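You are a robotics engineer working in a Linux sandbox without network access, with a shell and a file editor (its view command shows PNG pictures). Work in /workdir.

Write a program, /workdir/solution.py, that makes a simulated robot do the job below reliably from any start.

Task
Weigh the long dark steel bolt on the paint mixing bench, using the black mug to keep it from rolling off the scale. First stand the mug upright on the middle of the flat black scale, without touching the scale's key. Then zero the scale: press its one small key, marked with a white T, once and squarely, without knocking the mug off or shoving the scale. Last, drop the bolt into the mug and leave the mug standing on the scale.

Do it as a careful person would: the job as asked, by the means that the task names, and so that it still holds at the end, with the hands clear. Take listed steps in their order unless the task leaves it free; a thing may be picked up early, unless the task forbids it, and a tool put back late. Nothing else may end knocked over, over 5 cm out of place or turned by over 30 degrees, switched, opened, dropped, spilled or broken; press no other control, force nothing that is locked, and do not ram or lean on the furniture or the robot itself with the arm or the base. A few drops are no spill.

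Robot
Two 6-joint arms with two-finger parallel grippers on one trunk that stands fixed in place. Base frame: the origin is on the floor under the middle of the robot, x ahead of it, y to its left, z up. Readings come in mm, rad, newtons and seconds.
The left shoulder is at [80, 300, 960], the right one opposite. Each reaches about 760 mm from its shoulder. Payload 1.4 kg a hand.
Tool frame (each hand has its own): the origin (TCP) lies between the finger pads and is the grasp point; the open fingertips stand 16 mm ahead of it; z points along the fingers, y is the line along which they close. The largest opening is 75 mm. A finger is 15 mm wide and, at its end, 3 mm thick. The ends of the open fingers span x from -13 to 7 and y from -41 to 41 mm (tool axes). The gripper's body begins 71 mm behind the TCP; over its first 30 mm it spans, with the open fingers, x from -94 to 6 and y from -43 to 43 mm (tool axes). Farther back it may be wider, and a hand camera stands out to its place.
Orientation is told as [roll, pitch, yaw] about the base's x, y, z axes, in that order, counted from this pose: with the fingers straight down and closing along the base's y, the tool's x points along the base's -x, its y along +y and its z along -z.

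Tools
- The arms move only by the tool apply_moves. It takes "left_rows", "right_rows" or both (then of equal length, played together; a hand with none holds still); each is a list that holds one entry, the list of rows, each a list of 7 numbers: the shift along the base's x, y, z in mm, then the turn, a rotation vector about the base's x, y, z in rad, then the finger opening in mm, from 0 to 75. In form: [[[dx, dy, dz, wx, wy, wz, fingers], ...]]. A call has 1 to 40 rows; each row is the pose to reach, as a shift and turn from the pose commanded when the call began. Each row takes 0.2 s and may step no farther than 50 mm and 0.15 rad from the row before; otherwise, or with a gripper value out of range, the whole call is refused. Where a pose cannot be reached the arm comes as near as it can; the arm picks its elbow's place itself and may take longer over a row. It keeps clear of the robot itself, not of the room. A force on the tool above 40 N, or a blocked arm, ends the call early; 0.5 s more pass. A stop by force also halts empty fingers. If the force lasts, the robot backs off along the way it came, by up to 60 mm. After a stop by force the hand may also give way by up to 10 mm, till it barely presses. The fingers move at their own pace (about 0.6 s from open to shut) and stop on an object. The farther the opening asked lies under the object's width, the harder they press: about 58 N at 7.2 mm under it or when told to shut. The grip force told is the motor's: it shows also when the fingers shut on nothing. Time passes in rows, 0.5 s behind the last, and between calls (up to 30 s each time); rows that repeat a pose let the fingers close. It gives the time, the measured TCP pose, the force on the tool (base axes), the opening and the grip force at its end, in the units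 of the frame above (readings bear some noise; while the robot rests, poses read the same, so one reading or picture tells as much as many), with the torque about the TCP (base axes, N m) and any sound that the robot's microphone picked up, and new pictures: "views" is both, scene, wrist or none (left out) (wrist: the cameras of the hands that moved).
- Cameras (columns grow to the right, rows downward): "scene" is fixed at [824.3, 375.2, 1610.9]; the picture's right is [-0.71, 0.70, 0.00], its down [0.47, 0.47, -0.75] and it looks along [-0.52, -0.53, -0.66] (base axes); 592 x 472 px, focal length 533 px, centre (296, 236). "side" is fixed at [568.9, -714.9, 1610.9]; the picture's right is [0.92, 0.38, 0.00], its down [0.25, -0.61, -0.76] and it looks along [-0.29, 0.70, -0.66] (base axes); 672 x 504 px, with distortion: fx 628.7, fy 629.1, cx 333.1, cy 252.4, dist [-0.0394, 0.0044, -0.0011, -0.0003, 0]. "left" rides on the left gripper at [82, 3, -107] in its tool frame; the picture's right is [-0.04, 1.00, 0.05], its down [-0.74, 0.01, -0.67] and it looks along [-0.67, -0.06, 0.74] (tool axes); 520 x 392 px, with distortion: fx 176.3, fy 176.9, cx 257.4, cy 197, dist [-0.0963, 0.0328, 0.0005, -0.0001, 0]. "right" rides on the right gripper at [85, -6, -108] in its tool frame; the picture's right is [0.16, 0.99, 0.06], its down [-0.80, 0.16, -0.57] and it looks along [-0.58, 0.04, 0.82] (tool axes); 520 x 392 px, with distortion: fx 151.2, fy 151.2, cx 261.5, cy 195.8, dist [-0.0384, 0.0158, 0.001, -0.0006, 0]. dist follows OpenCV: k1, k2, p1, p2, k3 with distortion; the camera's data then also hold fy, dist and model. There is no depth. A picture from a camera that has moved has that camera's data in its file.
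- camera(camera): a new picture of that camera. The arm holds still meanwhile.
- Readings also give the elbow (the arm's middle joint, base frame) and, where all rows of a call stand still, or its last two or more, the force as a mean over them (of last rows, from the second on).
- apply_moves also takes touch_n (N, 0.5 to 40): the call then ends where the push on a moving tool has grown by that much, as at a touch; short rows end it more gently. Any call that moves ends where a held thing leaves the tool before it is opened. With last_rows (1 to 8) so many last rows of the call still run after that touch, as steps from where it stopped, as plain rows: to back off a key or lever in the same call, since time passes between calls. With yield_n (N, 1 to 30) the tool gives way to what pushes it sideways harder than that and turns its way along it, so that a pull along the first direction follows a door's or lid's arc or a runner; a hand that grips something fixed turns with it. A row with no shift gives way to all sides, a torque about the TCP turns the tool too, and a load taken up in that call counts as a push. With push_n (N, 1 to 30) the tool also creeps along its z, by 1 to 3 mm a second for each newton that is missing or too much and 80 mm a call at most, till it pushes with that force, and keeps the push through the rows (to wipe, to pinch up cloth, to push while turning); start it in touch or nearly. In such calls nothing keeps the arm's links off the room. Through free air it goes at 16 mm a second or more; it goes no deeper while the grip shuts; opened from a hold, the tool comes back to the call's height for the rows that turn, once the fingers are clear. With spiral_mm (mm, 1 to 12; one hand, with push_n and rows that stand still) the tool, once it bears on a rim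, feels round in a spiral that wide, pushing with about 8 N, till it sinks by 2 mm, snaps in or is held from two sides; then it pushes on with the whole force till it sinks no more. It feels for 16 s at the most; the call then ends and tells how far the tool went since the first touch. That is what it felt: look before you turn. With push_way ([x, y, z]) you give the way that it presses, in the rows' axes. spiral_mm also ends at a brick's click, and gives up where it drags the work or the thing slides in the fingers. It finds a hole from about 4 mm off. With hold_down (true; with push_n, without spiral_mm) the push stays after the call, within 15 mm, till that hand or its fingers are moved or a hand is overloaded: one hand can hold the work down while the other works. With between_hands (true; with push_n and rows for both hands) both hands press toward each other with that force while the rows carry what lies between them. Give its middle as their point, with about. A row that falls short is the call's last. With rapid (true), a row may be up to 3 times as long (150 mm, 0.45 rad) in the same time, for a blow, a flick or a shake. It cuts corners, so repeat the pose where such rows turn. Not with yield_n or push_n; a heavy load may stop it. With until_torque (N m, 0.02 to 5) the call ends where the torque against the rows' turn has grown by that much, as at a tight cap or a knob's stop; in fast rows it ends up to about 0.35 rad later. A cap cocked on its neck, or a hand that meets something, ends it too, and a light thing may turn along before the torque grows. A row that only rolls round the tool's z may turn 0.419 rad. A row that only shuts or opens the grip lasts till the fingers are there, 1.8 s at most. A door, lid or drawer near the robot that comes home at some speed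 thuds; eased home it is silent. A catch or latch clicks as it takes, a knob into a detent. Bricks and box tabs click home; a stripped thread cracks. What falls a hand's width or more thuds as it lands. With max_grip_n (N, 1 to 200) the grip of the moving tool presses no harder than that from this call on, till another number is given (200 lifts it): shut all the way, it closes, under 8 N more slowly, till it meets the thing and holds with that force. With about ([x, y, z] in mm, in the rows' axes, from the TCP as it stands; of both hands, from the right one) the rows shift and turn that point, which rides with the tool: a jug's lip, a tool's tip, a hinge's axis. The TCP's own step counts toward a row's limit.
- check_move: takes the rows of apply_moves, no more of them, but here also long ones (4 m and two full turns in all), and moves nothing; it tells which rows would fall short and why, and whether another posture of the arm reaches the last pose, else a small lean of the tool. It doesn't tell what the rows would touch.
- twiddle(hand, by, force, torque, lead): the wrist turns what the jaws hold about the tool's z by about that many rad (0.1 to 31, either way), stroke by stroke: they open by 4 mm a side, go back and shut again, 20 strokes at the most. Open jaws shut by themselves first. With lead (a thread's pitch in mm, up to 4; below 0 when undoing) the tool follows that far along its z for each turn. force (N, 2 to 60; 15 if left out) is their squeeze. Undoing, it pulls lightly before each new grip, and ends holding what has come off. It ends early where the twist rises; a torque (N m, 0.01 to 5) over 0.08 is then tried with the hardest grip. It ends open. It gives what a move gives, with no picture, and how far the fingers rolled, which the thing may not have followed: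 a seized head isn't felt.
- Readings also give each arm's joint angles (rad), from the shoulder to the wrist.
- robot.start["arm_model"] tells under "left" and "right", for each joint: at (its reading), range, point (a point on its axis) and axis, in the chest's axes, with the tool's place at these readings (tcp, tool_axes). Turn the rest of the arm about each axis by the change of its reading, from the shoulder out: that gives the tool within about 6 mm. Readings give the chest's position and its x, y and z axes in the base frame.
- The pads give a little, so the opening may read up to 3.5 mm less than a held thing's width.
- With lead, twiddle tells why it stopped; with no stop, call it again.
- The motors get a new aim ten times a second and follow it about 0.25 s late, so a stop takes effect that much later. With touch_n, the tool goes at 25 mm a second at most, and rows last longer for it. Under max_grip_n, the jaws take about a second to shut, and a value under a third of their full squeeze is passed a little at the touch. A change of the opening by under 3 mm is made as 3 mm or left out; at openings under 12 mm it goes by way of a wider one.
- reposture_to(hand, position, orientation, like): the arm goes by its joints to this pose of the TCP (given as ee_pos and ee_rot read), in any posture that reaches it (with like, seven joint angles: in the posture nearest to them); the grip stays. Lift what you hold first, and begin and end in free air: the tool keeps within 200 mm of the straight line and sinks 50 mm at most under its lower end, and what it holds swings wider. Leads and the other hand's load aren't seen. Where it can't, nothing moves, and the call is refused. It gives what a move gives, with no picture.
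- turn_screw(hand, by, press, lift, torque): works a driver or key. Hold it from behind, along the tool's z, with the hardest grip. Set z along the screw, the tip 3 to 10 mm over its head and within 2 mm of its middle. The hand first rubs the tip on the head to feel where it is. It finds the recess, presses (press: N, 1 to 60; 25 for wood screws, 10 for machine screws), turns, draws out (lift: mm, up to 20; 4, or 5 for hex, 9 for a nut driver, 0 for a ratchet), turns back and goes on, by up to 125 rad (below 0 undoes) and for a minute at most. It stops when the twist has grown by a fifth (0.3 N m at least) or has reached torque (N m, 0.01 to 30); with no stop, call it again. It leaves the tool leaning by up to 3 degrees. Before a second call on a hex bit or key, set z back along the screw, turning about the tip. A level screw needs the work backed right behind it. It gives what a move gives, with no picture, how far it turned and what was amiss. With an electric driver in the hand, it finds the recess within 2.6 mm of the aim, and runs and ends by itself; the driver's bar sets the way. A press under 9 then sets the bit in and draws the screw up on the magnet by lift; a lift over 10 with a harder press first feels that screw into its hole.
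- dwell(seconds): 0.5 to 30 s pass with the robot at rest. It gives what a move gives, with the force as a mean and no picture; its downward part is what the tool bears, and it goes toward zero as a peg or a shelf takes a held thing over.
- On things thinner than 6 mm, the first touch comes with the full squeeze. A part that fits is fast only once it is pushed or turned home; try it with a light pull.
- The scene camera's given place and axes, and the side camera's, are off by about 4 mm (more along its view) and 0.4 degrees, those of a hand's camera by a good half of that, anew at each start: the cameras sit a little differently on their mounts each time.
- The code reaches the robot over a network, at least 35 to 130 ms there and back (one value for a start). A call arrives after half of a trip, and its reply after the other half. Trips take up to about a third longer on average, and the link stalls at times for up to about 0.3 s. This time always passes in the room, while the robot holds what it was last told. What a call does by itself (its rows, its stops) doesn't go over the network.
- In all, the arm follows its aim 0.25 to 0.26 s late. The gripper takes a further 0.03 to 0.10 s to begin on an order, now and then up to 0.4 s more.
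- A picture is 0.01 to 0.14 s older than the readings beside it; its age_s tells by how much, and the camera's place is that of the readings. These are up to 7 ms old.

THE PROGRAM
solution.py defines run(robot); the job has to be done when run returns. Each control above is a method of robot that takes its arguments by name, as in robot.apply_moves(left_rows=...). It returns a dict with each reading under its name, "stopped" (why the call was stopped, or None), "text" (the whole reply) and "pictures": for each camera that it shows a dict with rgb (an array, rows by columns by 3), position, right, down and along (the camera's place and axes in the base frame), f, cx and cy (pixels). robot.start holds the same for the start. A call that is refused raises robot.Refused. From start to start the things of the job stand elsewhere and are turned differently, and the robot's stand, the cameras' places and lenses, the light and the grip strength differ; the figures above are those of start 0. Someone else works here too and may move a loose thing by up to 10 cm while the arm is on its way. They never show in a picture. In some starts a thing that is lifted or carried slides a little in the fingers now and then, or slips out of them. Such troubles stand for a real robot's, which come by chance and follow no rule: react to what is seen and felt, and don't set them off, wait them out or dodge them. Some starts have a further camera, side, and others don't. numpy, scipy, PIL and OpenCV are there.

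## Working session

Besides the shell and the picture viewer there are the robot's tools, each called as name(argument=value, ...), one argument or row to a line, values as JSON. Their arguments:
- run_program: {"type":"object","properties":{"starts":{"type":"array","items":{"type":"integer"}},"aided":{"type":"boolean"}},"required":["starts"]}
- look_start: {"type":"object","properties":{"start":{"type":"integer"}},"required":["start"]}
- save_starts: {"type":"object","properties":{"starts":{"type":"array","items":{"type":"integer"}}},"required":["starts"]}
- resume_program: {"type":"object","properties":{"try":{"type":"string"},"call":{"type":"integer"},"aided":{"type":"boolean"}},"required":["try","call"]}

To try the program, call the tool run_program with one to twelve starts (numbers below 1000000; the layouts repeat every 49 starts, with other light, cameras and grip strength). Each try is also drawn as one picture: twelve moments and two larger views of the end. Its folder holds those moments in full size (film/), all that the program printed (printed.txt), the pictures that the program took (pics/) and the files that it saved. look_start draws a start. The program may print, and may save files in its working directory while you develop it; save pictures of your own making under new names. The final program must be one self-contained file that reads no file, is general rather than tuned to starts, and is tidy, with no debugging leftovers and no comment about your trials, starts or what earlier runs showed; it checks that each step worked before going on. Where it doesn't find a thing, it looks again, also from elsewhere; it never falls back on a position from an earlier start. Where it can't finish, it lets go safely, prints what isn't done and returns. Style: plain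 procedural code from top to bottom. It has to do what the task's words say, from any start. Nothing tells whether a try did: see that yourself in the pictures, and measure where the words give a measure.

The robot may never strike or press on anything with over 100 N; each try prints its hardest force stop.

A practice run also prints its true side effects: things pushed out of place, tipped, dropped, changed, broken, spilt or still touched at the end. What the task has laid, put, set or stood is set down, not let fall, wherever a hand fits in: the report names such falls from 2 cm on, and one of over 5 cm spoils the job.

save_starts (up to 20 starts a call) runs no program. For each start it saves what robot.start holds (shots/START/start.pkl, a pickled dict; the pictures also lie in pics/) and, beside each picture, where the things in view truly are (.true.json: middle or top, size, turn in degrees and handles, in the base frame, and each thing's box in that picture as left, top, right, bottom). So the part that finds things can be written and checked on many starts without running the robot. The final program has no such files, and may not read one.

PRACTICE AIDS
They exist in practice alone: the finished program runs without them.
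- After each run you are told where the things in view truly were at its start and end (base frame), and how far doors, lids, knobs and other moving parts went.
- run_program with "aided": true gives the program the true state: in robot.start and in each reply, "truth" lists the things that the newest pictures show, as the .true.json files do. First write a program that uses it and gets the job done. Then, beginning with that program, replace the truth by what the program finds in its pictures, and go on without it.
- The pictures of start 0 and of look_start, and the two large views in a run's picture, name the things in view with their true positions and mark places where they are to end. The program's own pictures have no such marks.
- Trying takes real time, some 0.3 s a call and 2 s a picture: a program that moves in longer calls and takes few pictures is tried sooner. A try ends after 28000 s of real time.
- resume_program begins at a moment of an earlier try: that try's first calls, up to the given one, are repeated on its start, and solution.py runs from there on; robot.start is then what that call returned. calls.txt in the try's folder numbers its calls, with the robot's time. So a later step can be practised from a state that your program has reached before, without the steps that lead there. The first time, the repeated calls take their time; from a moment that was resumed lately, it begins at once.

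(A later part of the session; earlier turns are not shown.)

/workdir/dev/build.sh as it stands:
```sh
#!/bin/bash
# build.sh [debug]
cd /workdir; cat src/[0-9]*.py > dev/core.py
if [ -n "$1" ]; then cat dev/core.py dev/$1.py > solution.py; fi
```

```bash
cd /workdir && dev/build.sh && grep -v '#D$' dev/core.py > solution.py && awk 'length>120' solution.py; python -c "import solution" && wc -l solution.py && sed -n 1,420p solution.py
```

```text
1458 solution.py
"""Weigh a bolt: stand the mug on the scale, press the tare key, put the bolt into the mug.

Things are found by matching their outlines to the pictures. The fixed cameras give rough places;
each hand measures its own tilt against the level scale and then aims with its own camera.
Lengths are in mm and angles in rad. A pose is a pair (position, rotation matrix).
"""
import contextlib
import itertools
from types import SimpleNamespace

import cv2
import numpy as np
from scipy.ndimage import gaussian_filter1d, map_coordinates, maximum_filter
from scipy.optimize import least_squares
from scipy.spatial.transform import Rotation

DEG = np.pi / 180
X, Y, Z = np.eye(3)
SIDES = {"left": 1, "right": -1}

# The robot, in base or tool axes.
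FINGERS_DOWN = np.diag([-1.0, 1.0, -1.0])
ARM_BASE = np.array([60.0, 300.0, 960.0])
SHOULDER_OFFSET, UPPER_ARM, FOREARM, WRIST_LINK = 20.0, 264.0, 252.3, 74.0
WRIST = np.array([-44.0, 0.0, -166.4])
FINGERTIP = np.array([-1.0, 0.0, 16.0])
FINGER_Z, FINGER_REAR = (-56, -45, -30, 0, 16), 6.0
FINGER_FRONT, FINGER_THICKNESS = (-94, -80, -52, -22, -8), (24, 21, 16, 6.5, 3)

# The part of the bench that is searched, the height at which the search begins,
# and how far at most the bench reaches from the scale's middle toward the robot.
BENCH_X, BENCH_Y, BENCH_Z, BENCH_FRONT = (290.0, 800.0), (-560.0, 490.0), 880.0, 195.0

# The scale: origin in the middle of its top, x from the display toward the far edge.
SCALE_HALF, SCALE_CORNER, SCALE_HEIGHT = (110.0, 85.0), 20.0, 18.0
DISPLAY, DISPLAY_HALF = np.array([-87.0, 0.0, 0.3]), (12.6, 31.0)
KEY = np.array([-86.0, -55.0, 3.0])
PAN = np.array([13.0, 0.0, 0.0])

# The mug: origin in the middle of its rim, z upward, x toward the handle.
MUG_RADIUS, MUG_WALL, MUG_HEIGHT, HANDLE_REACH = 39.0, 4.0, 95.0, 77.0

# The bolt: origin in its middle, z toward the head.
BOLT_HALF, SHANK_RADIUS, HEAD_RADIUS, HEAD_LENGTH = 32.5, 6.0, 10.2, 8.0
BOLT_REST_HEIGHT, BOLT_REST_SLOPE = 8.3, 5 * DEG

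# The red spray gun cups: radius at several heights.
CUP_PROFILE = ((38.0, 12.0), (38.0, 45.0), (38.0, 78.0), (24.0, 96.0), (11.0, 115.0))

# How high the hands travel above the bench, and the carried mug above the scale.
TRAVEL_HEIGHT, MUG_CLEARANCE = 185.0, 21.0

# How far a thing may seem to have moved only because the hand looks at it in another posture.
POSTURE_ERROR = 42.0

# How far outward an idle arm is swung.
PARKING = 42 * DEG

# Finger openings.
MUG_OPENING, BOLT_OPENING, RELEASE_OPENING = 38.0, 36.0, 23.0


class Trouble(Exception):
    """A step could not be done."""


# ---------------------------------------------------------------- geometry

def unit(v):
    return v / (np.linalg.norm(v, axis=-1, keepdims=True) + 1e-12)


def turn(vector):
    return Rotation.from_rotvec(vector).as_matrix()


def turn_vector(rotation):
    return Rotation.from_matrix(rotation).as_rotvec()


def heading(v):
    return np.arctan2(v[..., 1], v[..., 0])


def bearing(angle):
    return np.stack([np.cos(angle), np.sin(angle), np.zeros_like(angle)], -1)


def wrapped(angle):
    return (angle + np.pi) % (2 * np.pi) - np.pi


def level_distance(a, b):
    return np.linalg.norm((a - b)[..., :2], axis=-1)


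def alike(a, b, distance, angle):
    return level_distance(a[0], b[0]) < distance and np.linalg.norm(turn_vector(a[1] @ b[1].T)) < angle


def to_world(pose, points):
    return pose[0] + points @ pose[1].T


def to_local(pose, points):
    return (points - pose[0]) @ pose[1]


def box(xs, ys, zs):
    return np.array(list(itertools.product(xs, ys, zs)), float)


def lying_bolt(yaw, slope=BOLT_REST_SLOPE):
    """Rotation of a resting bolt with its head toward yaw."""
    return turn(yaw * Z) @ turn((np.pi / 2 - slope) * Y)


def beyond_edge(scale, points):
    """How far points lie outside the scale's outline, seen from above."""
    return (np.abs(to_local(scale, points)[..., :2]) - SCALE_HALF).max(-1)


# ---------------------------------------------------------------- the robot's body

def arm_base(hand):
    return ARM_BASE * [1, SIDES[hand], 1]


def read_pose(reading, hand):
    rotation = Rotation.from_euler("xyz", reading[hand + "_ee_rot"]).as_matrix() @ FINGERS_DOWN
    return np.array(reading[hand + "_ee_pos"], float), rotation


def finger_section(z):
    """Corners of a finger's cross-section at a tool z, with its inner face at y = 0."""
    front, thickness = (np.interp(z, FINGER_Z, profile) for profile in (FINGER_FRONT, FINGER_THICKNESS))
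    return box((front, FINGER_REAR), (0, thickness), (z,))


def hand_parts(opening):
    """Convex pieces of the gripper in tool axes: slices of the fingers, the rail and the motor."""
    levels = np.linspace(FINGER_Z[0], FINGER_Z[-1], 19)
    parts = [(np.vstack([finger_section(a), finger_section(b)]) + opening / 2 * Y) * [1, side, 1]
             for a, b in zip(levels, levels[1:]) for side in (1, -1)]
    return parts + [box((-95, -44, 7), (-46, 0, 46), (-56, -88)), box((-75, -13), (-31, 0, 31), (-88, -120, -150))]


def camera_parts():
    return [box((10, 45, 80), (-8, 8), (-128, -110)), box((70, 110), (-22, 0, 22), (-138, -100))]


def hand_points(opening):
    return np.unique(np.vstack(hand_parts(opening) + camera_parts()), axis=0)


def arm_parts(reading, hand):
    """Convex pieces of a whole arm in the base frame."""
    pose = read_pose(reading, hand)
    local = hand_parts(reading[hand + "_gripper_width"]) + camera_parts()
    wrist, elbow = to_world(pose, WRIST), np.array(reading[hand + "_elbow"], float)
    outward = bearing(heading(wrist - arm_base(hand)))
    across = np.cross(Z, outward)
    link = unit(pose[1][:, 2] - (pose[1][:, 2] @ across) * across)
    joints = [arm_base(hand) - 60 * Z, arm_base(hand) + SHOULDER_OFFSET * outward, elbow,
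              wrist - WRIST_LINK * link, wrist, wrist + 55 * np.cross(link, across)]
    ball = 44 * unit(box((-1, 0, 1), (-1, 0, 1), (-1, 0, 1)))
    hump = elbow + 55 * np.cross(unit(joints[3] - elbow), across)
    links = list(zip(joints, joints[1:])) + [(elbow, hump, joints[3])]
    return [to_world(pose, part) for part in local] + [np.vstack([end + ball for end in ends]) for ends in links]


def reach_margin(hand, wrist, rotation):
    """How far poses of the wrist lie inside the arm's reach and joint ranges, in mm (2 mm to a degree)."""
    wrist = wrist - arm_base(hand)
    outward = bearing(heading(wrist))
    across = np.cross(Z, outward)
    along = rotation[..., 2]
    sideways = (along * across).sum(-1)
    link = unit(along - sideways[..., None] * across)
    span = wrist - WRIST_LINK * link - SHOULDER_OFFSET * outward
    length = np.linalg.norm(span, axis=-1)
    corner = np.arccos(np.clip((length ** 2 + FOREARM ** 2 - UPPER_ARM ** 2) / (2 * length * FOREARM), -1, 1))
    forearm_slope = np.arctan2(span[..., 2], (span * outward).sum(-1)) - corner
    bend = wrapped(forearm_slope - np.arctan2(link[..., 2], (link * outward).sum(-1))) / DEG
    unrolled = np.cross(across, link)
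    roll = np.arccos(np.clip((unrolled * rotation[..., 0]).sum(-1), -1, 1)) / DEG
    swing = np.abs(np.arcsin(np.clip(sideways, -1, 1))) / DEG
    angles = np.minimum.reduce([101.5 - bend, bend + 73, 117 - roll, 80 - swing])
    return np.minimum.reduce([UPPER_ARM + FOREARM - length, length - 200, 2 * angles])


# ---------------------------------------------------------------- pictures

def project(view, points):
    """Pixels of points in the base frame; points behind the camera land far outside the picture."""
    local = (points - view["eye"]) @ view["axes"]
    depth = np.maximum(local[..., 2], 1.0)
    x, y = local[..., 0] / depth, local[..., 1] / depth
    k1, k2, p1, p2, k3 = view["dist"]
    r2 = x * x + y * y
    near = r2 < 8
    r2 = np.minimum(r2, 8)
    gain = np.maximum(1 + r2 * (k1 + r2 * (k2 + r2 * k3)), 0.6)
    u = x * gain + near * (2 * p1 * x * y + p2 * (r2 + 2 * x * x))
    v = y * gain + near * (p1 * (r2 + 2 * y * y) + 2 * p2 * x * y)
    return np.stack([u, v], -1) * view["focal"] + view["centre"]


def sample(image, pixels):
    return map_coordinates(image, [pixels[..., 1], pixels[..., 0]], order=1, cval=np.nan)


def shade(view, points):
    """Logarithm of the brightness at points in the base frame, NaN where they are hidden."""
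    return np.log(sample(view["grey"], project(view, points)))


def without(view, parts, border=2):
    """The view with everything blanked that convex parts cover."""
    mask = np.zeros(view["grey"].shape, np.uint8)
    for part in parts:
        ahead = part[(part - view["eye"]) @ view["axes"][:, 2] > 5]
        if len(ahead) > 2:
            pixels = np.clip(project(view, ahead), -5000, 5000)
            cv2.fillConvexPoly(mask, cv2.convexHull(np.round(pixels).astype(np.int32)), 1)
    mask = cv2.dilate(mask, np.ones((2 * border + 1,) * 2, np.uint8))
    return dict(view, grey=np.where(mask, np.nan, view["grey"]))


def make_view(reading, camera, shift=np.zeros(3), tilt=np.eye(3)):
    """A picture with the robot blanked out; shift and tilt (about the wrist) correct the camera's place."""
    picture = reading["pictures"][camera]
    rgb = np.asarray(picture["rgb"], np.float32)
    view = {"name": camera, "rgb": rgb, "grey": cv2.GaussianBlur(rgb.mean(2), (0, 0), 0.6) + 12,
            "eye": np.array(picture["position"], float),
            "axes": np.array([picture["right"], picture["down"], picture["along"]], float).T,
            "focal": np.array([picture["f"], picture.get("fy", picture["f"])]),
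            "centre": np.array([picture["cx"], picture["cy"]]) - 0.5,
            "dist": picture.get("dist", np.zeros(5))}
    for hand in SIDES:
        if hand != camera:
            view = without(view, arm_parts(reading, hand), 5)
    if camera in SIDES:
        pose = read_pose(reading, camera)
        view = without(view, [to_world(pose, part) for part in hand_parts(reading[camera + "_gripper_width"])], 3)
        wrist, fix = to_world(pose, WRIST), pose[1] @ tilt @ pose[1].T
        view.update(eye=wrist + fix @ (view["eye"] - wrist), axes=fix @ view["axes"])
    return dict(view, eye=view["eye"] + shift)


# ---------------------------------------------------------------- outlines
# An outline is an array with one row for each sample of an edge: its point, its direction,
# a direction toward the brighter side, and its weight. It depends on where the eye is.

def edge_rows(points, tangents, brighter, weight):
    rows = np.empty((len(points), 10))
    rows[:, 0:3], rows[:, 3:6], rows[:, 6:9], rows[:, 9] = points, tangents, brighter, weight
    return rows


def rounded_rectangle(half, corner, count):
    """Points round a level rectangle, and their outward directions."""
    points, outward = [], []
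    for sign, t in itertools.product((1, -1), np.linspace(-0.85, 0.85, count)):
        points += [[sign * half[0], t * (half[1] - corner / 2), 0], [t * (half[0] - corner / 2), sign * half[1], 0]]
        outward += [sign * X, sign * Y]
    for direction in bearing(np.arange(15, 360, 30) * DEG) if corner else ():
        points.append(np.sign(direction) * [half[0] - corner, half[1] - corner, 0] + corner * direction)
        outward.append(direction)
    return np.array(points), np.array(outward)


def scale_outline(eye):
    rim, outward = rounded_rectangle(SCALE_HALF, SCALE_CORNER, 14)
    facing = ((eye - rim) * outward).sum(1) > 0
    rim[:, 2] = np.where(facing, 1 - SCALE_HEIGHT, -0.5)
    glass, away = rounded_rectangle(DISPLAY_HALF, 0, 8)
    return np.vstack([edge_rows(rim, np.cross(Z, outward), outward, np.where(facing, 0.4, 1.0)),
                      edge_rows(glass + DISPLAY, np.cross(Z, away), -away, 1.5)])


def cylinder_sides(eye, radius, heights, weight=1.0):
    spread = np.arccos(min(radius / max(np.hypot(eye[0], eye[1]), 1e-6), 1.0))
    return np.vstack([edge_rows(radius * outward + np.outer(heights, Z), Z, outward, weight)
                      for outward in bearing(heading(eye) + np.array([spread, -spread]))])


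def cylinder_arc(eye, radius, height, near, brighter, count, weight=1.0):
    """The near or far arc of a circle round z; brighter is (outward, upward)."""
    spread = np.arccos(min(radius / max(np.hypot(eye[0], eye[1]), 1e-6), 1.0))
    steps = np.linspace(-0.85, 0.85, count)
    outward = bearing(heading(eye) + (spread * steps if near else np.pi + (np.pi - spread) * steps))
    return edge_rows(radius * outward + height * Z, np.cross(Z, outward),
                     brighter[0] * outward + brighter[1] * Z, weight)


def mug_outline(eye):
    rows = [cylinder_sides(eye, MUG_RADIUS, np.linspace(10 - MUG_HEIGHT, -8, 14)),
            cylinder_arc(eye, MUG_RADIUS, -2.0, True, (0, 1), 20, 1.8),
            cylinder_arc(eye, MUG_RADIUS - 1, 1.5 - MUG_HEIGHT, True, (0, -1), 12, 0.5)]
    if eye[2] > 10:
        rows.append(cylinder_arc(eye, MUG_RADIUS - 0.7, -0.5, False, (0, -1), 16, 0.8))
    return np.vstack(rows)


def bolt_outline(eye):
    neck = BOLT_HALF - HEAD_LENGTH
    hidden = np.clip(9 * (eye[2] - neck) / np.hypot(eye[0], eye[1]), 0, 25)
    return np.vstack([cylinder_sides(eye, SHANK_RADIUS, np.linspace(3 - BOLT_HALF, neck - 3 - hidden, 12)),
                      cylinder_sides(eye, HEAD_RADIUS, np.linspace(neck + 2, BOLT_HALF - 2, 3)),
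                      cylinder_arc(eye, HEAD_RADIUS - 0.5, BOLT_HALF, eye[2] < BOLT_HALF, (0, 1), 8),
                      cylinder_arc(eye, SHANK_RADIUS - 0.5, -BOLT_HALF, eye[2] > -BOLT_HALF, (0, -1), 5)])


def scale_parts(scale):
    return [to_world(scale, box((-1, 1), (-1, 1), (0, -1)) * [*SCALE_HALF, SCALE_HEIGHT])]


def cylinder_points(radius, heights):
    return np.vstack([radius * bearing(np.arange(12) * 30 * DEG) + height * Z for height in heights])


def mug_parts(mug):
    return [to_world(mug, cylinder_points(MUG_RADIUS + 3, (2, -MUG_HEIGHT))),
            to_world(mug, box((MUG_RADIUS, HANDLE_REACH), (-14, 14), (-6, -84)))]


def bolt_parts():
    return [cylinder_points(SHANK_RADIUS, np.linspace(-BOLT_HALF, BOLT_HALF, 9)),
            cylinder_points(HEAD_RADIUS, (BOLT_HALF - HEAD_LENGTH, BOLT_HALF))]


def find_edges(view, outline, pose, reach):
    """Match the outline's visible samples to the strongest fitting edge within reach pixels."""
    rows = outline(to_local(pose, view["eye"]))
    points = to_world(pose, rows[:, :3])
    pixels = project(view, points)
    tangents = project(view, points + 0.3 * rows[:, 3:6] @ pose[1].T) - pixels
    brighter = project(view, points + 0.3 * rows[:, 6:9] @ pose[1].T) - pixels
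    normals = unit(tangents[:, ::-1] * [-1, 1])
    normals *= np.sign((normals * brighter).sum(1, keepdims=True))
    offsets = np.arange(-reach - 0.75, reach + 0.8, 0.25)
    profile = sample(view["grey"], pixels[:, None] + offsets[:, None] * normals[:, None])
    rise = profile[:, 6:] - profile[:, :-6]
    seen = np.isfinite(rise[:, rise.shape[1] // 2])
    rise = np.nan_to_num(rise) * (1 - 0.3 * (offsets[3:-3] / max(reach, 4)) ** 2)
    best = rise.argmax(1)
    level = profile[np.arange(len(best)), best + 3]
    found = (rise.max(1) > 2.5 + 0.03 * level) & (best > 0) & (best < rise.shape[1] - 1)
    matches = {"points": rows[:, :3], "weight": rows[:, 9], "normals": normals, "found": found,
               "targets": pixels + offsets[best + 3, None] * normals, "miss": offsets[best + 3]}
    return {key: value[seen] for key, value in matches.items()}, rows[:, 9].sum()


def support(view, outline, pose):
    """Share of the visible outline that lies on fitting edges, and the share that is visible."""
    tolerance = max(1.2, 1.2 * view["focal"][0] / np.linalg.norm(pose[0] - view["eye"]))
    edges, total = find_edges(view, outline, pose, tolerance + 2)
    visible = edges["weight"].sum()
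    good = edges["weight"][edges["found"] & (np.abs(edges["miss"]) <= tolerance)].sum()
    return good / max(visible, 0.4 * total), visible / total


def fit_outline(view, outline, start, spread, reaches=(5, 3, 2), prior=None, axes=np.eye(3)):
    """Refine a pose. spread tells how far it may lie from prior, along and about the given axes."""
    prior = prior or start
    spread = np.array(spread, float)

    def posed(state):
        change = state * spread
        return prior[0] + axes @ change[:3], turn(axes @ change[3:]) @ prior[1]

    def misfit(state, edges, softness):
        pixels = project(view, to_world(posed(state), edges["points"]))
        miss = ((pixels - edges["targets"]) * edges["normals"]).sum(1) / softness
        return np.r_[np.sign(miss) * np.sqrt(np.log1p(miss ** 2)) * edges["weight"] * edges["found"], state]

    state = np.r_[(start[0] - prior[0]) @ axes, turn_vector(start[1] @ prior[1].T) @ axes] / spread
    for reach in reaches:
        edges, _ = find_edges(view, outline, posed(state), reach)
        if edges["found"].sum() < 8:
            break
        state = least_squares(misfit, state + 1e-3, args=(edges, max(0.7, reach / 3)), method="lm", max_nfev=120).x
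    return posed(state)


# ---------------------------------------------------------------- searching the bench

def bench_grid(height, step, near=None, radius=0.0):
    xs, ys = (BENCH_X, BENCH_Y) if near is None else [(c - radius, c + radius) for c in near[:2]]
    x, y = np.meshgrid(np.arange(*xs, step), np.arange(*ys, step), indexing="ij")
    return np.stack([x, y, np.full_like(x, height)], -1)


def correlate(image, kernel):
    return cv2.filter2D(image.astype(np.float32), -1, kernel.astype(np.float32), borderType=cv2.BORDER_CONSTANT)


def peaks(score, count, apart):
    places = np.argwhere((score == maximum_filter(score, apart)) & (score > 1e-3))
    return sorted(map(tuple, places), key=lambda place: -score[place])[:count]


def mean_seen(values):
    """Mean over the last axis in which hidden samples count as zero, unless they are few."""
    return np.nansum(values, -1) / np.maximum(np.isfinite(values).sum(-1), 0.5 * values.shape[-1])


def is_colourless(view, points):
    pixels = project(view, points)
    colour = np.nansum([sample(view["rgb"][..., k], pixels) + 12 for k in range(3)], 1) + 1e-6
    colour /= np.median(view["rgb"][::8, ::8], (0, 1)) + 12
    return colour.max() < 1.35 * colour.min()


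def best_of(fits, least):
    """The pose with the best rating among (rating, pose) pairs, or None if none rates high enough."""
    rating, pose = max(fits, key=lambda fit: fit[0], default=(0, None))
    return pose if rating >= least else None
```

```bash
cd /workdir && sed -n 420,940p solution.py
```

```text
def rate_scale(view, pose, was):
    """A scale has to fit its outline and to show a bright display; far from where it was, to be mostly in view."""
    fit, visible = support(view, scale_outline, pose)
    plausible = visible > 0.72 or (was is not None and alike(pose, was, 120, 20 * DEG))
    glass, away = rounded_rectangle(DISPLAY_HALF, 0, 4)
    contrast = (shade(view, to_world(pose, DISPLAY + glass - 3 * away))
                - shade(view, to_world(pose, DISPLAY + glass + 5 * away)))
    return fit * (plausible and mean_seen(np.clip(contrast, -0.2, 0.2)) > 0.13)


def search_scale(view, was=None):
    """The pose of a scale whose display is on the robot's side."""
    step = 4.0
    grid = bench_grid(BENCH_Z + SCALE_HEIGHT, step)
    slope = np.nan_to_num(np.gradient(cv2.GaussianBlur(shade(view, grid), (0, 0), 0.7)))
    slope /= np.linalg.norm(slope, axis=0) + 0.05
    rotations, rows, scores = turn(np.outer(np.arange(-60, 61, 4) * DEG, Z)), scale_outline(Z), []
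    for rotation in rotations:
        cells = np.round(rows[:, :3] @ rotation.T / step).astype(int)[:, :2]
        half = np.abs(cells).max()
        kernel = np.zeros((2 * half + 1, 2 * half + 1, 3))
        np.add.at(kernel, tuple((cells + half).T), rows[:, 6:9] @ rotation.T * rows[:, 9:])
        scores.append(correlate(slope[0], kernel[..., 0]) + correlate(slope[1], kernel[..., 1]))
    best = np.argmax(scores, 0)
    if view["name"] in SIDES:
        spread, reaches = (30, 30, 20, 0.1, 0.1, 0.2), (14, 10, 8, 6, 4, 3, 2)
    else:
        spread, reaches = (20, 20, 0.1, 1e-3, 1e-3, 0.2), (5, 3, 2)
    poses = [fit_outline(view, scale_outline, (grid[place], rotations[best[place]]), spread, reaches)
             for place in peaks(np.max(scores, 0), 3, 13)]
    return best_of([(rate_scale(view, pose, was), pose) for pose in poses], 0.66)


def rate_mug(view, pose, rim_contrast=0.42):
    """A mug has to fit its outline and to show a bright rim on a black body."""
    eye = to_local(pose, view["eye"])
    front = bearing(heading(eye) + np.linspace(-0.9, 0.9, 11))
    rim = shade(view, to_world(pose, (MUG_RADIUS - MUG_WALL / 2) * front))
    body = to_world(pose, MUG_RADIUS * front - np.clip(np.linalg.norm(eye) / 16, 10, 22) * Z)
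    plausible = is_colourless(view, body) and mean_seen(np.clip(rim - shade(view, body), -0.6, 0.6)) > rim_contrast
    return support(view, mug_outline, pose)[0] * plausible


def search_mug(view, foot):
    """The pose of an upright mug whose foot is at about that height."""
    step = 2.0
    grid = bench_grid(foot + MUG_HEIGHT, step)
    level = shade(view, grid)
    ridge = cv2.morphologyEx(np.nan_to_num(level, nan=10.0), cv2.MORPH_TOPHAT, np.ones((9, 9), np.uint8))
    ridge = np.where(np.isfinite(level), np.minimum(ridge, 0.35), 0)
    off_rim = np.abs(np.hypot(*np.mgrid[-26:27, -26:27]) * step - (MUG_RADIUS - MUG_WALL / 2))
    ring, beside = off_rim < 2.5, (off_rim > 7) & (off_rim < 12)
    score = correlate(ridge, ring / ring.sum() - 0.7 * beside / beside.sum())
    if view["name"] in SIDES:
        spread, reaches = (20, 20, 6, 0.015, 0.015, 1e-4), (10, 6, 4, 2)
    else:
        spread, reaches = (20, 20, 0.1, 1e-3, 1e-3, 1e-4), (4, 3, 2)
    poses = [fit_outline(view, mug_outline, (grid[place], np.eye(3)), spread, reaches)
             for place in peaks(score, 8, 9)]
    return best_of([(rate_mug(view, pose), pose) for pose in poses], 0.52)


def handle_evidence(view, pose):
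    """For directions round the mug, 5 degrees apart: how much the picture shows a handle there."""
    outward = bearing(np.arange(72) * 5 * DEG)[:, None]
    arc = np.linspace(-65, 65, 9)[:, None] * DEG
    eye = to_local(pose, view["eye"])

    def shades(swell, shift=0.0):
        points = (outward * (MUG_RADIUS + (33 + swell) * np.cos(arc)) + shift * np.cross(Z, outward)
                  + Z * ((30 + swell) * np.sin(arc) - 44))
        ray = unit(points - eye)
        along = eye + ray[..., None, :] * (np.linalg.norm(eye) + np.arange(-120, 200, 6))[:, None]
        on_body = (np.hypot(along[..., 0], along[..., 1]) < MUG_RADIUS + 1) & (np.abs(along[..., 2] + 47) < 49)
        return np.where(on_body.any(-1), np.nan, shade(view, to_world(pose, points)))

    handle = shades(0)
    contrast = np.fmax(np.fmin(shades(11), shades(-11)), np.fmin(shades(0, 14), shades(0, -14))) - handle
    return np.nansum(np.clip(contrast, 0, 0.3) - 0.1, 1)


def steel_view(view, grid, before=None):
    """The picture as a map from above, dark where something small stands out from what it lies on.

    What it lies on is taken from an earlier picture of the same camera, if one is given.
    """
    step = grid[1, 0, 0] - grid[0, 0, 0]
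    pixels = project(view, grid).astype(np.float32)
    seen = np.isfinite(sample(view["grey"], pixels))
    rgb, ground = (cv2.remap(source["rgb"], pixels, None, cv2.INTER_LINEAR, borderMode=cv2.BORDER_REPLICATE)
                   for source in (view, before or view))
    if before is None:
        ground = cv2.medianBlur(np.round(rgb).astype(np.uint8), 2 * int(32 / step) + 1)
    change = np.log((rgb + 12) / (ground + 12.0)).astype(np.float32)
    darker = -change.mean(2)
    bluer = cv2.GaussianBlur(change[..., 2] - change[..., 0], (0, 0), 1.3 / step)
    steel = np.abs(darker) / 0.45 + np.minimum(bluer / 0.1, 1.0) * (ground.mean(2) > 0.65 * np.median(ground))
    strongest = cv2.dilate(cv2.GaussianBlur(steel * seen, (0, 0), 3 / step), np.ones((15, 15), np.uint8))
    steel = np.clip(2 * steel / np.maximum(strongest, 1.0) - 0.5, 0, 1)
    steel = cv2.GaussianBlur(cv2.morphologyEx(steel, cv2.MORPH_CLOSE, np.ones((3, 3), np.uint8)), (0, 0), 0.7)
    slope = np.linalg.norm(np.gradient(cv2.GaussianBlur(np.log(rgb.mean(2) + 12), (0, 0), 2 / step), step), axis=0)
    _, labels, stats, _ = cv2.connectedComponentsWithStats(((slope < 0.02) & seen).astype(np.uint8), connectivity=4)
    return {"name": view["name"], "grey": np.where(seen, 100 - 80 * steel, np.nan), "darker": darker, "slope": slope,
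            "plain": labels * (stats[labels, cv2.CC_STAT_AREA] * step ** 2 > 8000),
            "eye": view["eye"], "axes": np.array([Y, X, -Z]).T,
            "focal": np.full(2, (view["eye"][2] - grid[0, 0, 2]) / step),
            "centre": (view["eye"] - grid[0, 0])[[1, 0]] / step, "dist": np.zeros(5)}


def rate_bolt(view, pose):
    """How well the bolt's silhouette matches the map; it has to be dark and crisp, on one plain surface."""
    mask = np.zeros(view["grey"].shape, np.uint8)
    for part in bolt_parts():
        pixels = np.clip(project(view, to_world(pose, part)), -2000, 2000)
        cv2.fillConvexPoly(mask, cv2.convexHull(np.round(16 * pixels).astype(np.int32)), 1, cv2.LINE_8, 4)
    away, seen = cv2.distanceTransform(1 - mask, cv2.DIST_L2, 3), np.isfinite(view["grey"])
    close, around = seen & (away < 8), seen & (away > 7) & (away < 14)
    if (mask * seen).sum() < max(0.75 * mask.sum(), 200) or around.sum() < 300 or np.ptp(view["grey"][close]) < 40:
        return 0.0
    plain = np.bincount(view["plain"][around], minlength=2)[1:].max() / around.sum()
    darker = np.percentile(view["darker"][mask > 0], 65)
    crisp = np.percentile(view["slope"][seen & (away < 2)], 70)
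    return -np.corrcoef(mask[close], view["grey"][close])[0, 1] * min(plain / 0.7, darker / 0.15, crisp / 0.03, 1.0)


def search_bolt(view, near, radius):
    """The pose of a bolt that lies on the bench, within radius of near if that is given."""
    step = 1.5
    grid = bench_grid(BENCH_Z + BOLT_REST_HEIGHT, step, near, radius + 3 * BOLT_HALF)
    view = steel_view(view, grid)
    steel = np.nan_to_num((100 - view["grey"]) / 80, nan=0.3)
    clutter = np.maximum(steel, 0.6 * (view["plain"] == 0))
    yaws, scores = np.arange(0, 180, 10) * DEG, []
    for yaw in yaws:
        along, across = np.abs(np.tensordot(turn(-yaw * Z)[:2, :2], np.mgrid[-40:41, -40:41] * step, 1))
        bar = (along < BOLT_HALF + 3) & (across < SHANK_RADIUS + 1)
        sides = (along < BOLT_HALF) & (across > 17) & (across < 28)
        ends = (along > BOLT_HALF + 12) & (along < BOLT_HALF + 25) & (across < 10)
        scores.append(correlate(steel, bar / bar.sum())
                      - 0.7 * correlate(clutter, sides / sides.sum() + ends / ends.sum()))
    best = np.argmax(scores, 0)
    poses = [fit_outline(view, bolt_outline, (grid[place], lying_bolt(yaws[best[place]] + flip)),
                         (10, 10, 0.1, 1e-3, 1e-3, 0.3), (6, 4, 2))
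             for place in peaks(np.max(scores, 0), 4, 17) for flip in (0, np.pi)]
    return best_of([(rate_bolt(view, pose), pose) for pose in poses], 0.72)


def search_changes(views, before, scale):
    """The pose of a bolt, each end resting on the bench or the scale, that explains how pictures have changed."""
    def resting(points, height):
        return points + (height + SCALE_HEIGHT * (beyond_edge(scale, points) < 0))[..., None] * Z

    def changed(points):
        return mean_seen(np.concatenate([100 - sample(view["grey"], project(view, points)) for view in maps], -1)) / 80

    maps = [steel_view(new, bench_grid(BENCH_Z + BOLT_REST_HEIGHT, 1.5), old) for new, old in zip(views, before)]
    grid = bench_grid(BENCH_Z, 2.0).reshape(-1, 1, 3)
    spots = grid[np.argsort(-changed(resting(grid, BOLT_REST_HEIGHT) + box((-8, 0, 8), (-8, 0, 8), (0,))))[:900]]
    yaws = np.arange(0, 360, 8) * DEG
    heads, tips = resting(spots + 28 * bearing(yaws), HEAD_RADIUS), resting(spots - 28 * bearing(yaws), SHANK_RADIUS)
    middles, along = (heads + tips) / 2, unit(heads - tips)
    axes = np.stack([along, np.cross(Z, along), 0 * along], -2)
    inside = np.vstack([box(range(-28, 29, 7), (-3, 3), (0,)), box((28,), (-8, 8), (0,))])
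    outside = np.vstack([box(range(-28, 15, 7), (-15, 15), (0,)), box((-42, 42), (-5, 0, 5), (0,))])
    score = changed(middles[..., None, :] + inside @ axes) - changed(middles[..., None, :] + outside @ axes)
    best = np.unravel_index(score.argmax(), score.shape)
    return best_of([(score[best], (middles[best], lying_bolt(yaws[best[1]], np.arcsin(along[best][2]))))], 0.5)


def spray_cups(views):
    """The tall red cups that stand near the work, as columns (x, y, radius, top)."""
    grid = bench_grid(BENCH_Z, 5.0, np.array([550.0, 100.0]), 520)[..., None, :]
    body = np.vstack([cylinder_points(radius - 5, (height - 5,))[::2] for radius, height in CUP_PROFILE])
    inside, outside = [], []
    for view in views:
        colour = cv2.blur(view["rgb"] + 12, (3, 3)) / (np.median(view["rgb"][::8, ::8], (0, 1)) + 12)
        red = (colour[..., 0] > 1.2 * colour[..., 1]).astype(np.uint8)
        red = cv2.morphologyEx(red, cv2.MORPH_CLOSE, np.ones((7, 7))) + 0 * view["grey"]
        toward = bearing(heading(view["eye"] - grid))
        around = [side * (radius + 7) * np.cross(Z, toward) + height * Z
                  for radius, height in CUP_PROFILE for side in (1, -1)]
        around += [45 * toward, 85 * Z - 45 * toward]
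        inside.append(sample(red, project(view, grid + body)))
        outside.append(sample(red, project(view, grid + np.concatenate(around, -2))))
    inside, outside = np.concatenate(inside, -1), np.concatenate(outside, -1)
    score = cv2.GaussianBlur(np.nansum(inside - 0.6, -1) - 0.7 * np.nansum(outside, -1), (0, 0), 1.0)
    return np.reshape([[*grid[place][0, :2], radius, BENCH_Z + height]
                       for place in peaks(score - 0.7, 3, 25) for radius, height in CUP_PROFILE], (-1, 4))


def search_key(view, near):
    """The middle of the key's white mark, close to where it is expected, or None."""
    spots = box(np.arange(-14, 14.1, 0.5), np.arange(-14, 14.1, 0.5), (0,))
    spots = spots[np.linalg.norm(spots, axis=1) < 14]
    for radius in (14, 9):
        points = near + spots * radius / 14
        level = np.nan_to_num(np.exp(shade(view, points)))
        if not level.max() > 1.2 * np.median(level) > 0:
            return None
        near = np.average(points, 0, np.maximum(level - (level.max() + np.median(level)) / 2, 0))
    return near


def display_digits(view, scale):
    """How many digits stand before the "g" on the display, or None if it cannot be read."""
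    across = np.arange(-26.0, 26.1)
    glass = box(np.arange(-4, 7), -across, (0,)).reshape(-1, len(across), 3)
    ink = gaussian_filter1d(-shade(view, to_world(scale, DISPLAY + glass)).mean(0), 1.5)
    if not np.ptp(ink) > 0.04:
        return None
    layouts = {digits: (np.abs(across) < half) & (np.abs(across - space) > 4)
               for digits, half, space in ((1, 15, -1), (2, 21, 5), (3, 25, 10.5))}
    return best_of([(np.corrcoef(ink, layout)[0, 1], digits) for digits, layout in layouts.items()], 0.5)


# ---------------------------------------------------------------- moving and looking
# Poses are kept in a frame in which all cameras and both hands agree on the scale's place.

def hand_rotation(yaw, pitch, lean=0.0):
    """Fingers down, pitched forward, leaned about the forward direction, and turned to face yaw."""
    angles = np.stack(np.broadcast_arrays(yaw, lean, -np.asarray(pitch)), -1)
    return Rotation.from_euler("ZXY", angles).as_matrix() @ FINGERS_DOWN


def tool_pose(job, hand):
    pose = read_pose(job.reading, hand)
    rotation = pose[1] @ job.tilt[hand]
    return to_world(pose, WRIST) + job.shift[hand] - rotation @ WRIST, rotation


def margin(job, hand, position, rotation):
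    as_read = rotation @ job.tilt[hand].T
    return reach_margin(hand, position + rotation @ WRIST - job.shift[hand], as_read)


def azimuth(hand, position):
    return heading(position - arm_base(hand))


def width(job, hand):
    return job.reading[hand + "_gripper_width"]


def heard_click(job):
    return "click" in str(job.reading.get("heard"))


def send(job, hand, shifts, turns=np.zeros(3), **options):
    """Play rows of shifts and turns; tells why the call stopped early, or None."""
    rows = np.empty((len(shifts), 7))
    rows[:, :3], rows[:, 3:6], rows[:, 6] = shifts, turns, job.opening[hand]
    job.reading = job.robot.apply_moves(**{hand + "_rows": [rows.tolist()]}, **options)
    return job.reading["stopped"]


def set_fingers(job, hand, opening, **options):
    job.opening[hand] = opening
    send(job, hand, np.zeros((3, 3)), **options)


def move_by(job, hand, shift, speed=60.0, **options):
    count = int(np.clip(np.ceil(np.linalg.norm(shift) / (0.2 * speed)), 1, 40))
    return send(job, hand, np.outer(np.arange(1, count + 1) / count, shift), **options)


def move_to(job, hand, pose, speed=150.0, keep_level=False, **options):
    """Swing round the arm's base to a pose, pitching forward on the way where the reach asks for it."""
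    start, base = tool_pose(job, hand), arm_base(hand)
    sweep = wrapped(azimuth(hand, pose[0]) - azimuth(hand, start[0]))
    back = turn(-sweep * Z)
    travel, twist = back @ (pose[0] - base) - (start[0] - base), turn_vector(back @ pose[1] @ start[1].T)
    effort = max(np.linalg.norm(pose[0] - start[0]), 350 * (np.linalg.norm(twist) + abs(sweep)))
    count = int(np.ceil(1.5 * effort / (0.2 * speed))) + 1
    share = (1 - np.cos(np.linspace(0, np.pi, count + 1)))[:, None] / 2
    swing = turn(share * sweep * Z)
    positions = base + np.einsum("nij,nj->ni", swing, start[0] - base + share * travel)
    rotations = swing @ turn(share * twist) @ start[1]
    if not keep_level:
        axes = np.cross(bearing(azimuth(hand, positions)), Z) * np.sin(np.pi * share)
        paths = [turn(extra * DEG * axes) @ rotations for extra in range(0, min(3 * count, 40), 3)]
        rotations = max(paths, key=lambda path: min(np.floor(margin(job, hand, positions, path).min()), 6))
    if count > 40:
        half = count // 2
        return (move_to(job, hand, (positions[half], rotations[half]), speed, keep_level, **options)
                or move_to(job, hand, pose, speed, keep_level, **options))
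    return send(job, hand, positions[1:] - start[0], turn_vector(rotations[1:] @ start[1].T), **options)


def arrive(job, hand, pose, tolerance=12.0, speed=150.0):
    """Move through free air and make up for the arm's lag; a hand that meets something draws back."""
    for _ in range(3):
        stopped = move_to(job, hand, pose, speed) or ""
        if "left the tool" in stopped or "out of reach" in job.reading["text"]:
            continue
        gap = pose[0] - tool_pose(job, hand)[0]
        if stopped or np.linalg.norm(gap) > 45:
            move_by(job, hand, 30 * Z if stopped else 30 * Z - gap)
            raise Trouble(f"something is in the {hand} hand's way")
        if np.linalg.norm(gap) < tolerance:
            return


def lower(job, hand, goal, beyond=0.0, step=2.5):
    """Sink in small steps to the goal, or at most beyond it; tells "there", "touch" or "click".

    The joints' friction hides light touches from the force reading, so a touch is taken to be
    where the soft arm stops following its command.
    """
    heights = [tool_pose(job, hand)[0][2]]
    for _ in range(60):
        gap = goal - tool_pose(job, hand)[0]
        if gap[2] > beyond - 1.5:
            return "there"
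        started = heights[0] - heights[-1] > 2.0
        if len(heights) > (3 if started else 6) and heights[-4] - heights[-1] < 0.6 * step:
            return "touch"
        moving = len(heights) < 2 or heights[-2] - heights[-1] > 0.5 * step
        sideways = np.clip(0.5 * gap[:2], -2, 2) * moving
        send(job, hand, np.array([[*sideways, -(np.clip(-gap[2] / 3, step, 8) if moving else step)]]))
        if heard_click(job):
            return "click"
        heights.append(tool_pose(job, hand)[0][2])
    return "touch"


def lift(job, hand, height, speed=60.0):
    """Rise by a height, making up for the way that the soft arm has been pressed or loaded."""
    goal = tool_pose(job, hand)[0][2] + height
    for _ in range(3):
        gap = goal - tool_pose(job, hand)[0][2]
        if gap < 4 or move_by(job, hand, gap * Z, speed):
            break


def easy_pose(job, hand, position, pitch=15 * DEG):
    """The pose at a position that faces away from the arm's base and is pitched no more than needed."""
    rotations = hand_rotation(azimuth(hand, position), np.arange(pitch, 80 * DEG, 2 * DEG))
    return position, rotations[np.argmax(np.minimum(margin(job, hand, position, rotations), 15))]


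def go_over(job, hand, pose):
    """Go to a pose by way of the free air above everything on the bench."""
    for end in (tool_pose(job, hand), pose):
        if end[0][2] < BENCH_Z + TRAVEL_HEIGHT - 20:
            arrive(job, hand, raised(job, hand, end), 30)
    arrive(job, hand, pose)


def raised(job, hand, pose):
    """The pose in the free air straight above another, pitched away from the arm's base as far as the reach asks."""
    position = np.r_[pose[0][:2], BENCH_Z + TRAVEL_HEIGHT]
    rotations = turn(np.outer(np.arange(0, 60, 2) * DEG, np.cross(bearing(azimuth(hand, position)), Z))) @ pose[1]
    return position, rotations[np.argmax(np.minimum(margin(job, hand, position, rotations), 12))]


def park(job, hand, outward=PARKING):
    if job.parked.get(hand) != outward:
        position = arm_base(hand) + 260 * bearing(np.float64(SIDES[hand] * outward))
        go_over(job, hand, easy_pose(job, hand, np.r_[position[:2], BENCH_Z + TRAVEL_HEIGHT]))
        job.parked[hand] = outward


def park_both(job, outward=PARKING):
    for hand in sorted(SIDES, key=lambda hand: hand in job.parked):
        park(job, hand, outward)


def travel(job, hand, pose):
    """Take a hand out over the bench, with the other one out of its way."""
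    park(job, "left" if hand == "right" else "right")
    job.parked.pop(hand, None)
    go_over(job, hand, pose)


def travel_above(job, hand, pose):
    travel(job, hand, raised(job, hand, pose))


def look(job, camera):
    reply = job.robot.camera(camera=camera)
    job.reading = {**job.reading, **reply}
    return make_view(job.reading, camera, job.shift[camera], job.tilt.get(camera))


def lookout(job, hand, target, back=130.0):
    """Bring the hand's camera over a place on the bench and take a picture."""
    outward = bearing(azimuth(hand, target))
    radius = np.clip(level_distance(target, arm_base(hand)) - back, 240, 480)
    position = np.r_[(arm_base(hand) + radius * outward)[:2], BENCH_Z + TRAVEL_HEIGHT]
    travel(job, hand, easy_pose(job, hand, position))
    return look(job, hand)


# ---------------------------------------------------------------- choosing poses

def reach_cost(job, hand, positions, rotations, headroom):
    """Grows where a pose, or the one headroom above it, nears the end of the arm's reach."""
    room = np.minimum(*(margin(job, hand, positions + up * Z, rotations) for up in (0, headroom)))
    return 0.3 * np.maximum(25 - room, 0) + 20 * np.maximum(8 - room, 0)


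def clash_cost(positions, rotations, opening, obstacles):
    """Grows where the hand, at a pose or on its way down to it, nears columns (x, y, radius, top)."""
    points = positions[:, None] + np.einsum("nij,pj->npi", rotations, hand_points(opening))
    gap = np.full(points.shape[:2], np.inf)
    for x, y, radius, top in obstacles:
        beside = np.hypot(points[..., 0] - x, points[..., 1] - y) - radius
        gap = np.minimum(gap, np.maximum(beside, points[..., 2] - top))
    return 0.15 * np.maximum(25 - gap.min(1), 0) ** 2


def mug_columns(mug):
    return np.array([[*mug[0][:2], MUG_RADIUS, mug[0][2]],
                     [*to_world(mug, (HANDLE_REACH - 18) * X)[:2], 18, mug[0][2] - 5]])


def mug_viewpoint(job, hand, position, rotation):
    """A pose drawn back, within reach, till the near side of the mug lies well inside the hand's picture."""
    view, back = make_view(job.robot.start, hand), -bearing(heading(rotation[:, 2]))
    positions = position + np.outer(range(0, 101, 5), back)
    near_side = (job.mug[0] + MUG_RADIUS * back - 10 * Z - positions) @ rotation
    pixels = project(view, to_world(read_pose(job.robot.start, hand), near_side))
    inside = np.minimum(pixels, view["grey"].shape[::-1] - pixels).min(1)
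    room = margin(job, hand, positions, rotation[None])
    return positions[np.argmax(np.minimum(inside, 35) + 10 * np.minimum(room, 6))], rotation


def rim_grasp(rim, yaw, pitch, side):
    """The tool pose that holds the wall on the left (1) or right (-1) of a mug, the fingers' width centred on it."""
    depth = np.interp(pitch / DEG, [35, 63, 70], [32, 27, 20])
    sin, cos = np.sin(pitch), np.cos(pitch)
    tip_width = FINGER_REAR - FINGER_FRONT[-1]
    taper = np.arctan2(FINGER_FRONT[-1] - FINGER_FRONT[-3], FINGER_Z[-1] - FINGER_Z[-3])
    tip = FINGERTIP[2] * sin - FINGER_REAR * cos
    rear = tip - depth * np.tan(pitch)
    front = tip + tip_width * cos + (depth - tip_width * sin) * np.tan(max(taper - pitch, 0))
    middle = max((rear + front) / 2, -2.0)
    to_rim = [middle, -side * (MUG_RADIUS - MUG_WALL), depth - FINGER_REAR * sin - FINGERTIP[2] * cos]
    return rim - turn(np.multiply.outer(yaw, Z)) @ to_rim, hand_rotation(yaw, pitch)


def angle_to_handle(mug, yaw, side):
    return np.abs(wrapped(yaw + side * 100 * DEG - heading(mug[1][:, 0])))


def plan_mug(job, hand):
    """One pitch and side that serve at both ends of the carry, with a yaw for each end."""
    mug, goal = job.mug, to_world(job.scale, PAN + MUG_HEIGHT * Z)
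    offsets = np.arange(-45, 46, 5) * DEG
    plans = []
    for pitch, side in itertools.product(np.arange(26, 70, 2) * DEG, (1, -1)):
        take, put = (azimuth(hand, rim) + offsets for rim in (mug[0], goal))
        take_cost = (reach_cost(job, hand, *rim_grasp(mug[0], take, pitch, side), 50) + 15 * offsets ** 2
                     + 0.02 * np.maximum(100 - angle_to_handle(mug, take, side) / DEG, 0) ** 2)
        put_cost = reach_cost(job, hand, *rim_grasp(goal, put, pitch, side), 35) + 15 * offsets ** 2
        cost = pitch / DEG + 2 * max(pitch / DEG - 60, 0) - side + take_cost.min() + put_cost.min()
        plans.append(SimpleNamespace(cost=cost, pitch=pitch, side=side,
                                     take_yaw=take[take_cost.argmin()], put_yaw=put[put_cost.argmin()]))
    return min(plans, key=lambda plan: plan.cost)


def plan_press(job, hand):
    """The cost of the most upright rotation that reaches the key and keeps clear of the mug, and that rotation."""
    key, mug = to_world(job.scale, KEY), job.mug
    offset, pitch, lean = (box(range(-90, 91, 10), range(0, 50, 3), range(-12, 13, 6)) * DEG).T
    rotations = hand_rotation(azimuth(hand, key) + offset, pitch, lean)
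    positions = key - rotations @ FINGERTIP
    hides_display = azimuth(hand, key) + offset > heading(job.scale[1][:, 0]) + 60 * DEG
    cost = (reach_cost(job, hand, positions, rotations, 45) + clash_cost(positions, rotations, 0, mug_columns(mug))
            + (pitch + 1.5 * np.abs(lean)) / DEG + 4 * offset ** 2 + 5 * hides_display)
    return cost.min(), rotations[cost.argmin()]


def bolt_grasp(bolt, flip, pitch, lean, along, up=0.0):
    """The tool pose whose fingertips stand up from the ground, on both sides of a point along the bolt."""
    yaw = heading(bolt[1][:, 2]) + flip
    rotation, down = hand_rotation(yaw, pitch, lean), hand_rotation(yaw, 0 * pitch, lean)[..., 2]
    position = bolt[0] + np.multiply.outer(along, bolt[1][:, 2]) - rotation @ FINGERTIP
    corners = box((FINGER_FRONT[-1], FINGER_REAR), (-8, 8), (FINGERTIP[2],))
    above = position[..., 2] + (rotation[..., 2, :] @ corners.T).min(-1) - (bolt[0][2] - BOLT_REST_HEIGHT)
    return position - ((above - up) / down[..., 2])[..., None] * down, rotation


def finger_room(scale, bolt, along):
    """The shift of an open hand that brings its finger into the gap between the bolt and the scale's side."""
    point, across = to_world(bolt, along * Z), bolt[1][:, 1]
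    gap = beyond_edge(scale, point)
    return across * (beyond_edge(scale, point + across) - gap) * np.clip((BOLT_OPENING - gap) / 2, 0, 10) * (gap > 0)


def bolt_depths(held, pitches):
    """For each pitch: how far the held bolt's middle can go below the rim, and how far forward of the mug's axis."""
    points = np.vstack([hand_points(RELEASE_OPENING), to_world(held, np.vstack(bolt_parts()))]) - held[0]
    forward = np.arange(-8, 9, 2.0)
    points = np.einsum("nij,pj->npi", hand_rotation(0.0, pitches), points)[:, None] + forward[:, None, None] * X
    radius = np.hypot(points[..., 0], points[..., 1])
    over_rim = (radius > MUG_RADIUS - MUG_WALL - 6) & (radius < HANDLE_REACH + 10)
    depth = np.where(over_rim, points[..., 2] - 4, points[..., 2] + MUG_HEIGHT - 20).min(-1)
    return depth.max(1), forward[(depth - 0.05 * np.abs(forward)).argmax(1)]


def plan_release(job, hand, held):
    """The pose that holds the bolt deepest in the mug with the fingers clear of its wall, and its cost."""
    pitches, offsets = np.arange(20, 71, 5) * DEG, np.arange(-30, 31, 10) * DEG
    depth, forward = (np.repeat(value, len(offsets)) for value in bolt_depths(held, pitches))
    pitch, offset, _ = box(pitches, offsets, (0,)).T
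    yaw = azimuth(hand, job.mug[0]) + offset
    rotations = hand_rotation(yaw, pitch)
    positions = job.mug[0] + forward[:, None] * bearing(yaw) - np.outer(depth, Z) - rotations @ held[0]
    cost = reach_cost(job, hand, positions, rotations, 55) - depth + 10 * offset ** 2 + 0.1 * pitch / DEG
    return (positions[cost.argmin()], rotations[cost.argmin()]), cost.min()


def plan_bolt(job, hand, bolt, obstacles):
    """The best grasp (flip, pitch, lean, along) after its cost: in reach, clear, firm, and going deep into the mug."""
    leans = np.arange(-35, 36, 5) * DEG
    obstacles = obstacles[level_distance(obstacles[:, :3], bolt[0]) < 220]
    body = np.vstack(camera_parts() + hand_parts(BOLT_OPENING)[:2])
    plans = []
```

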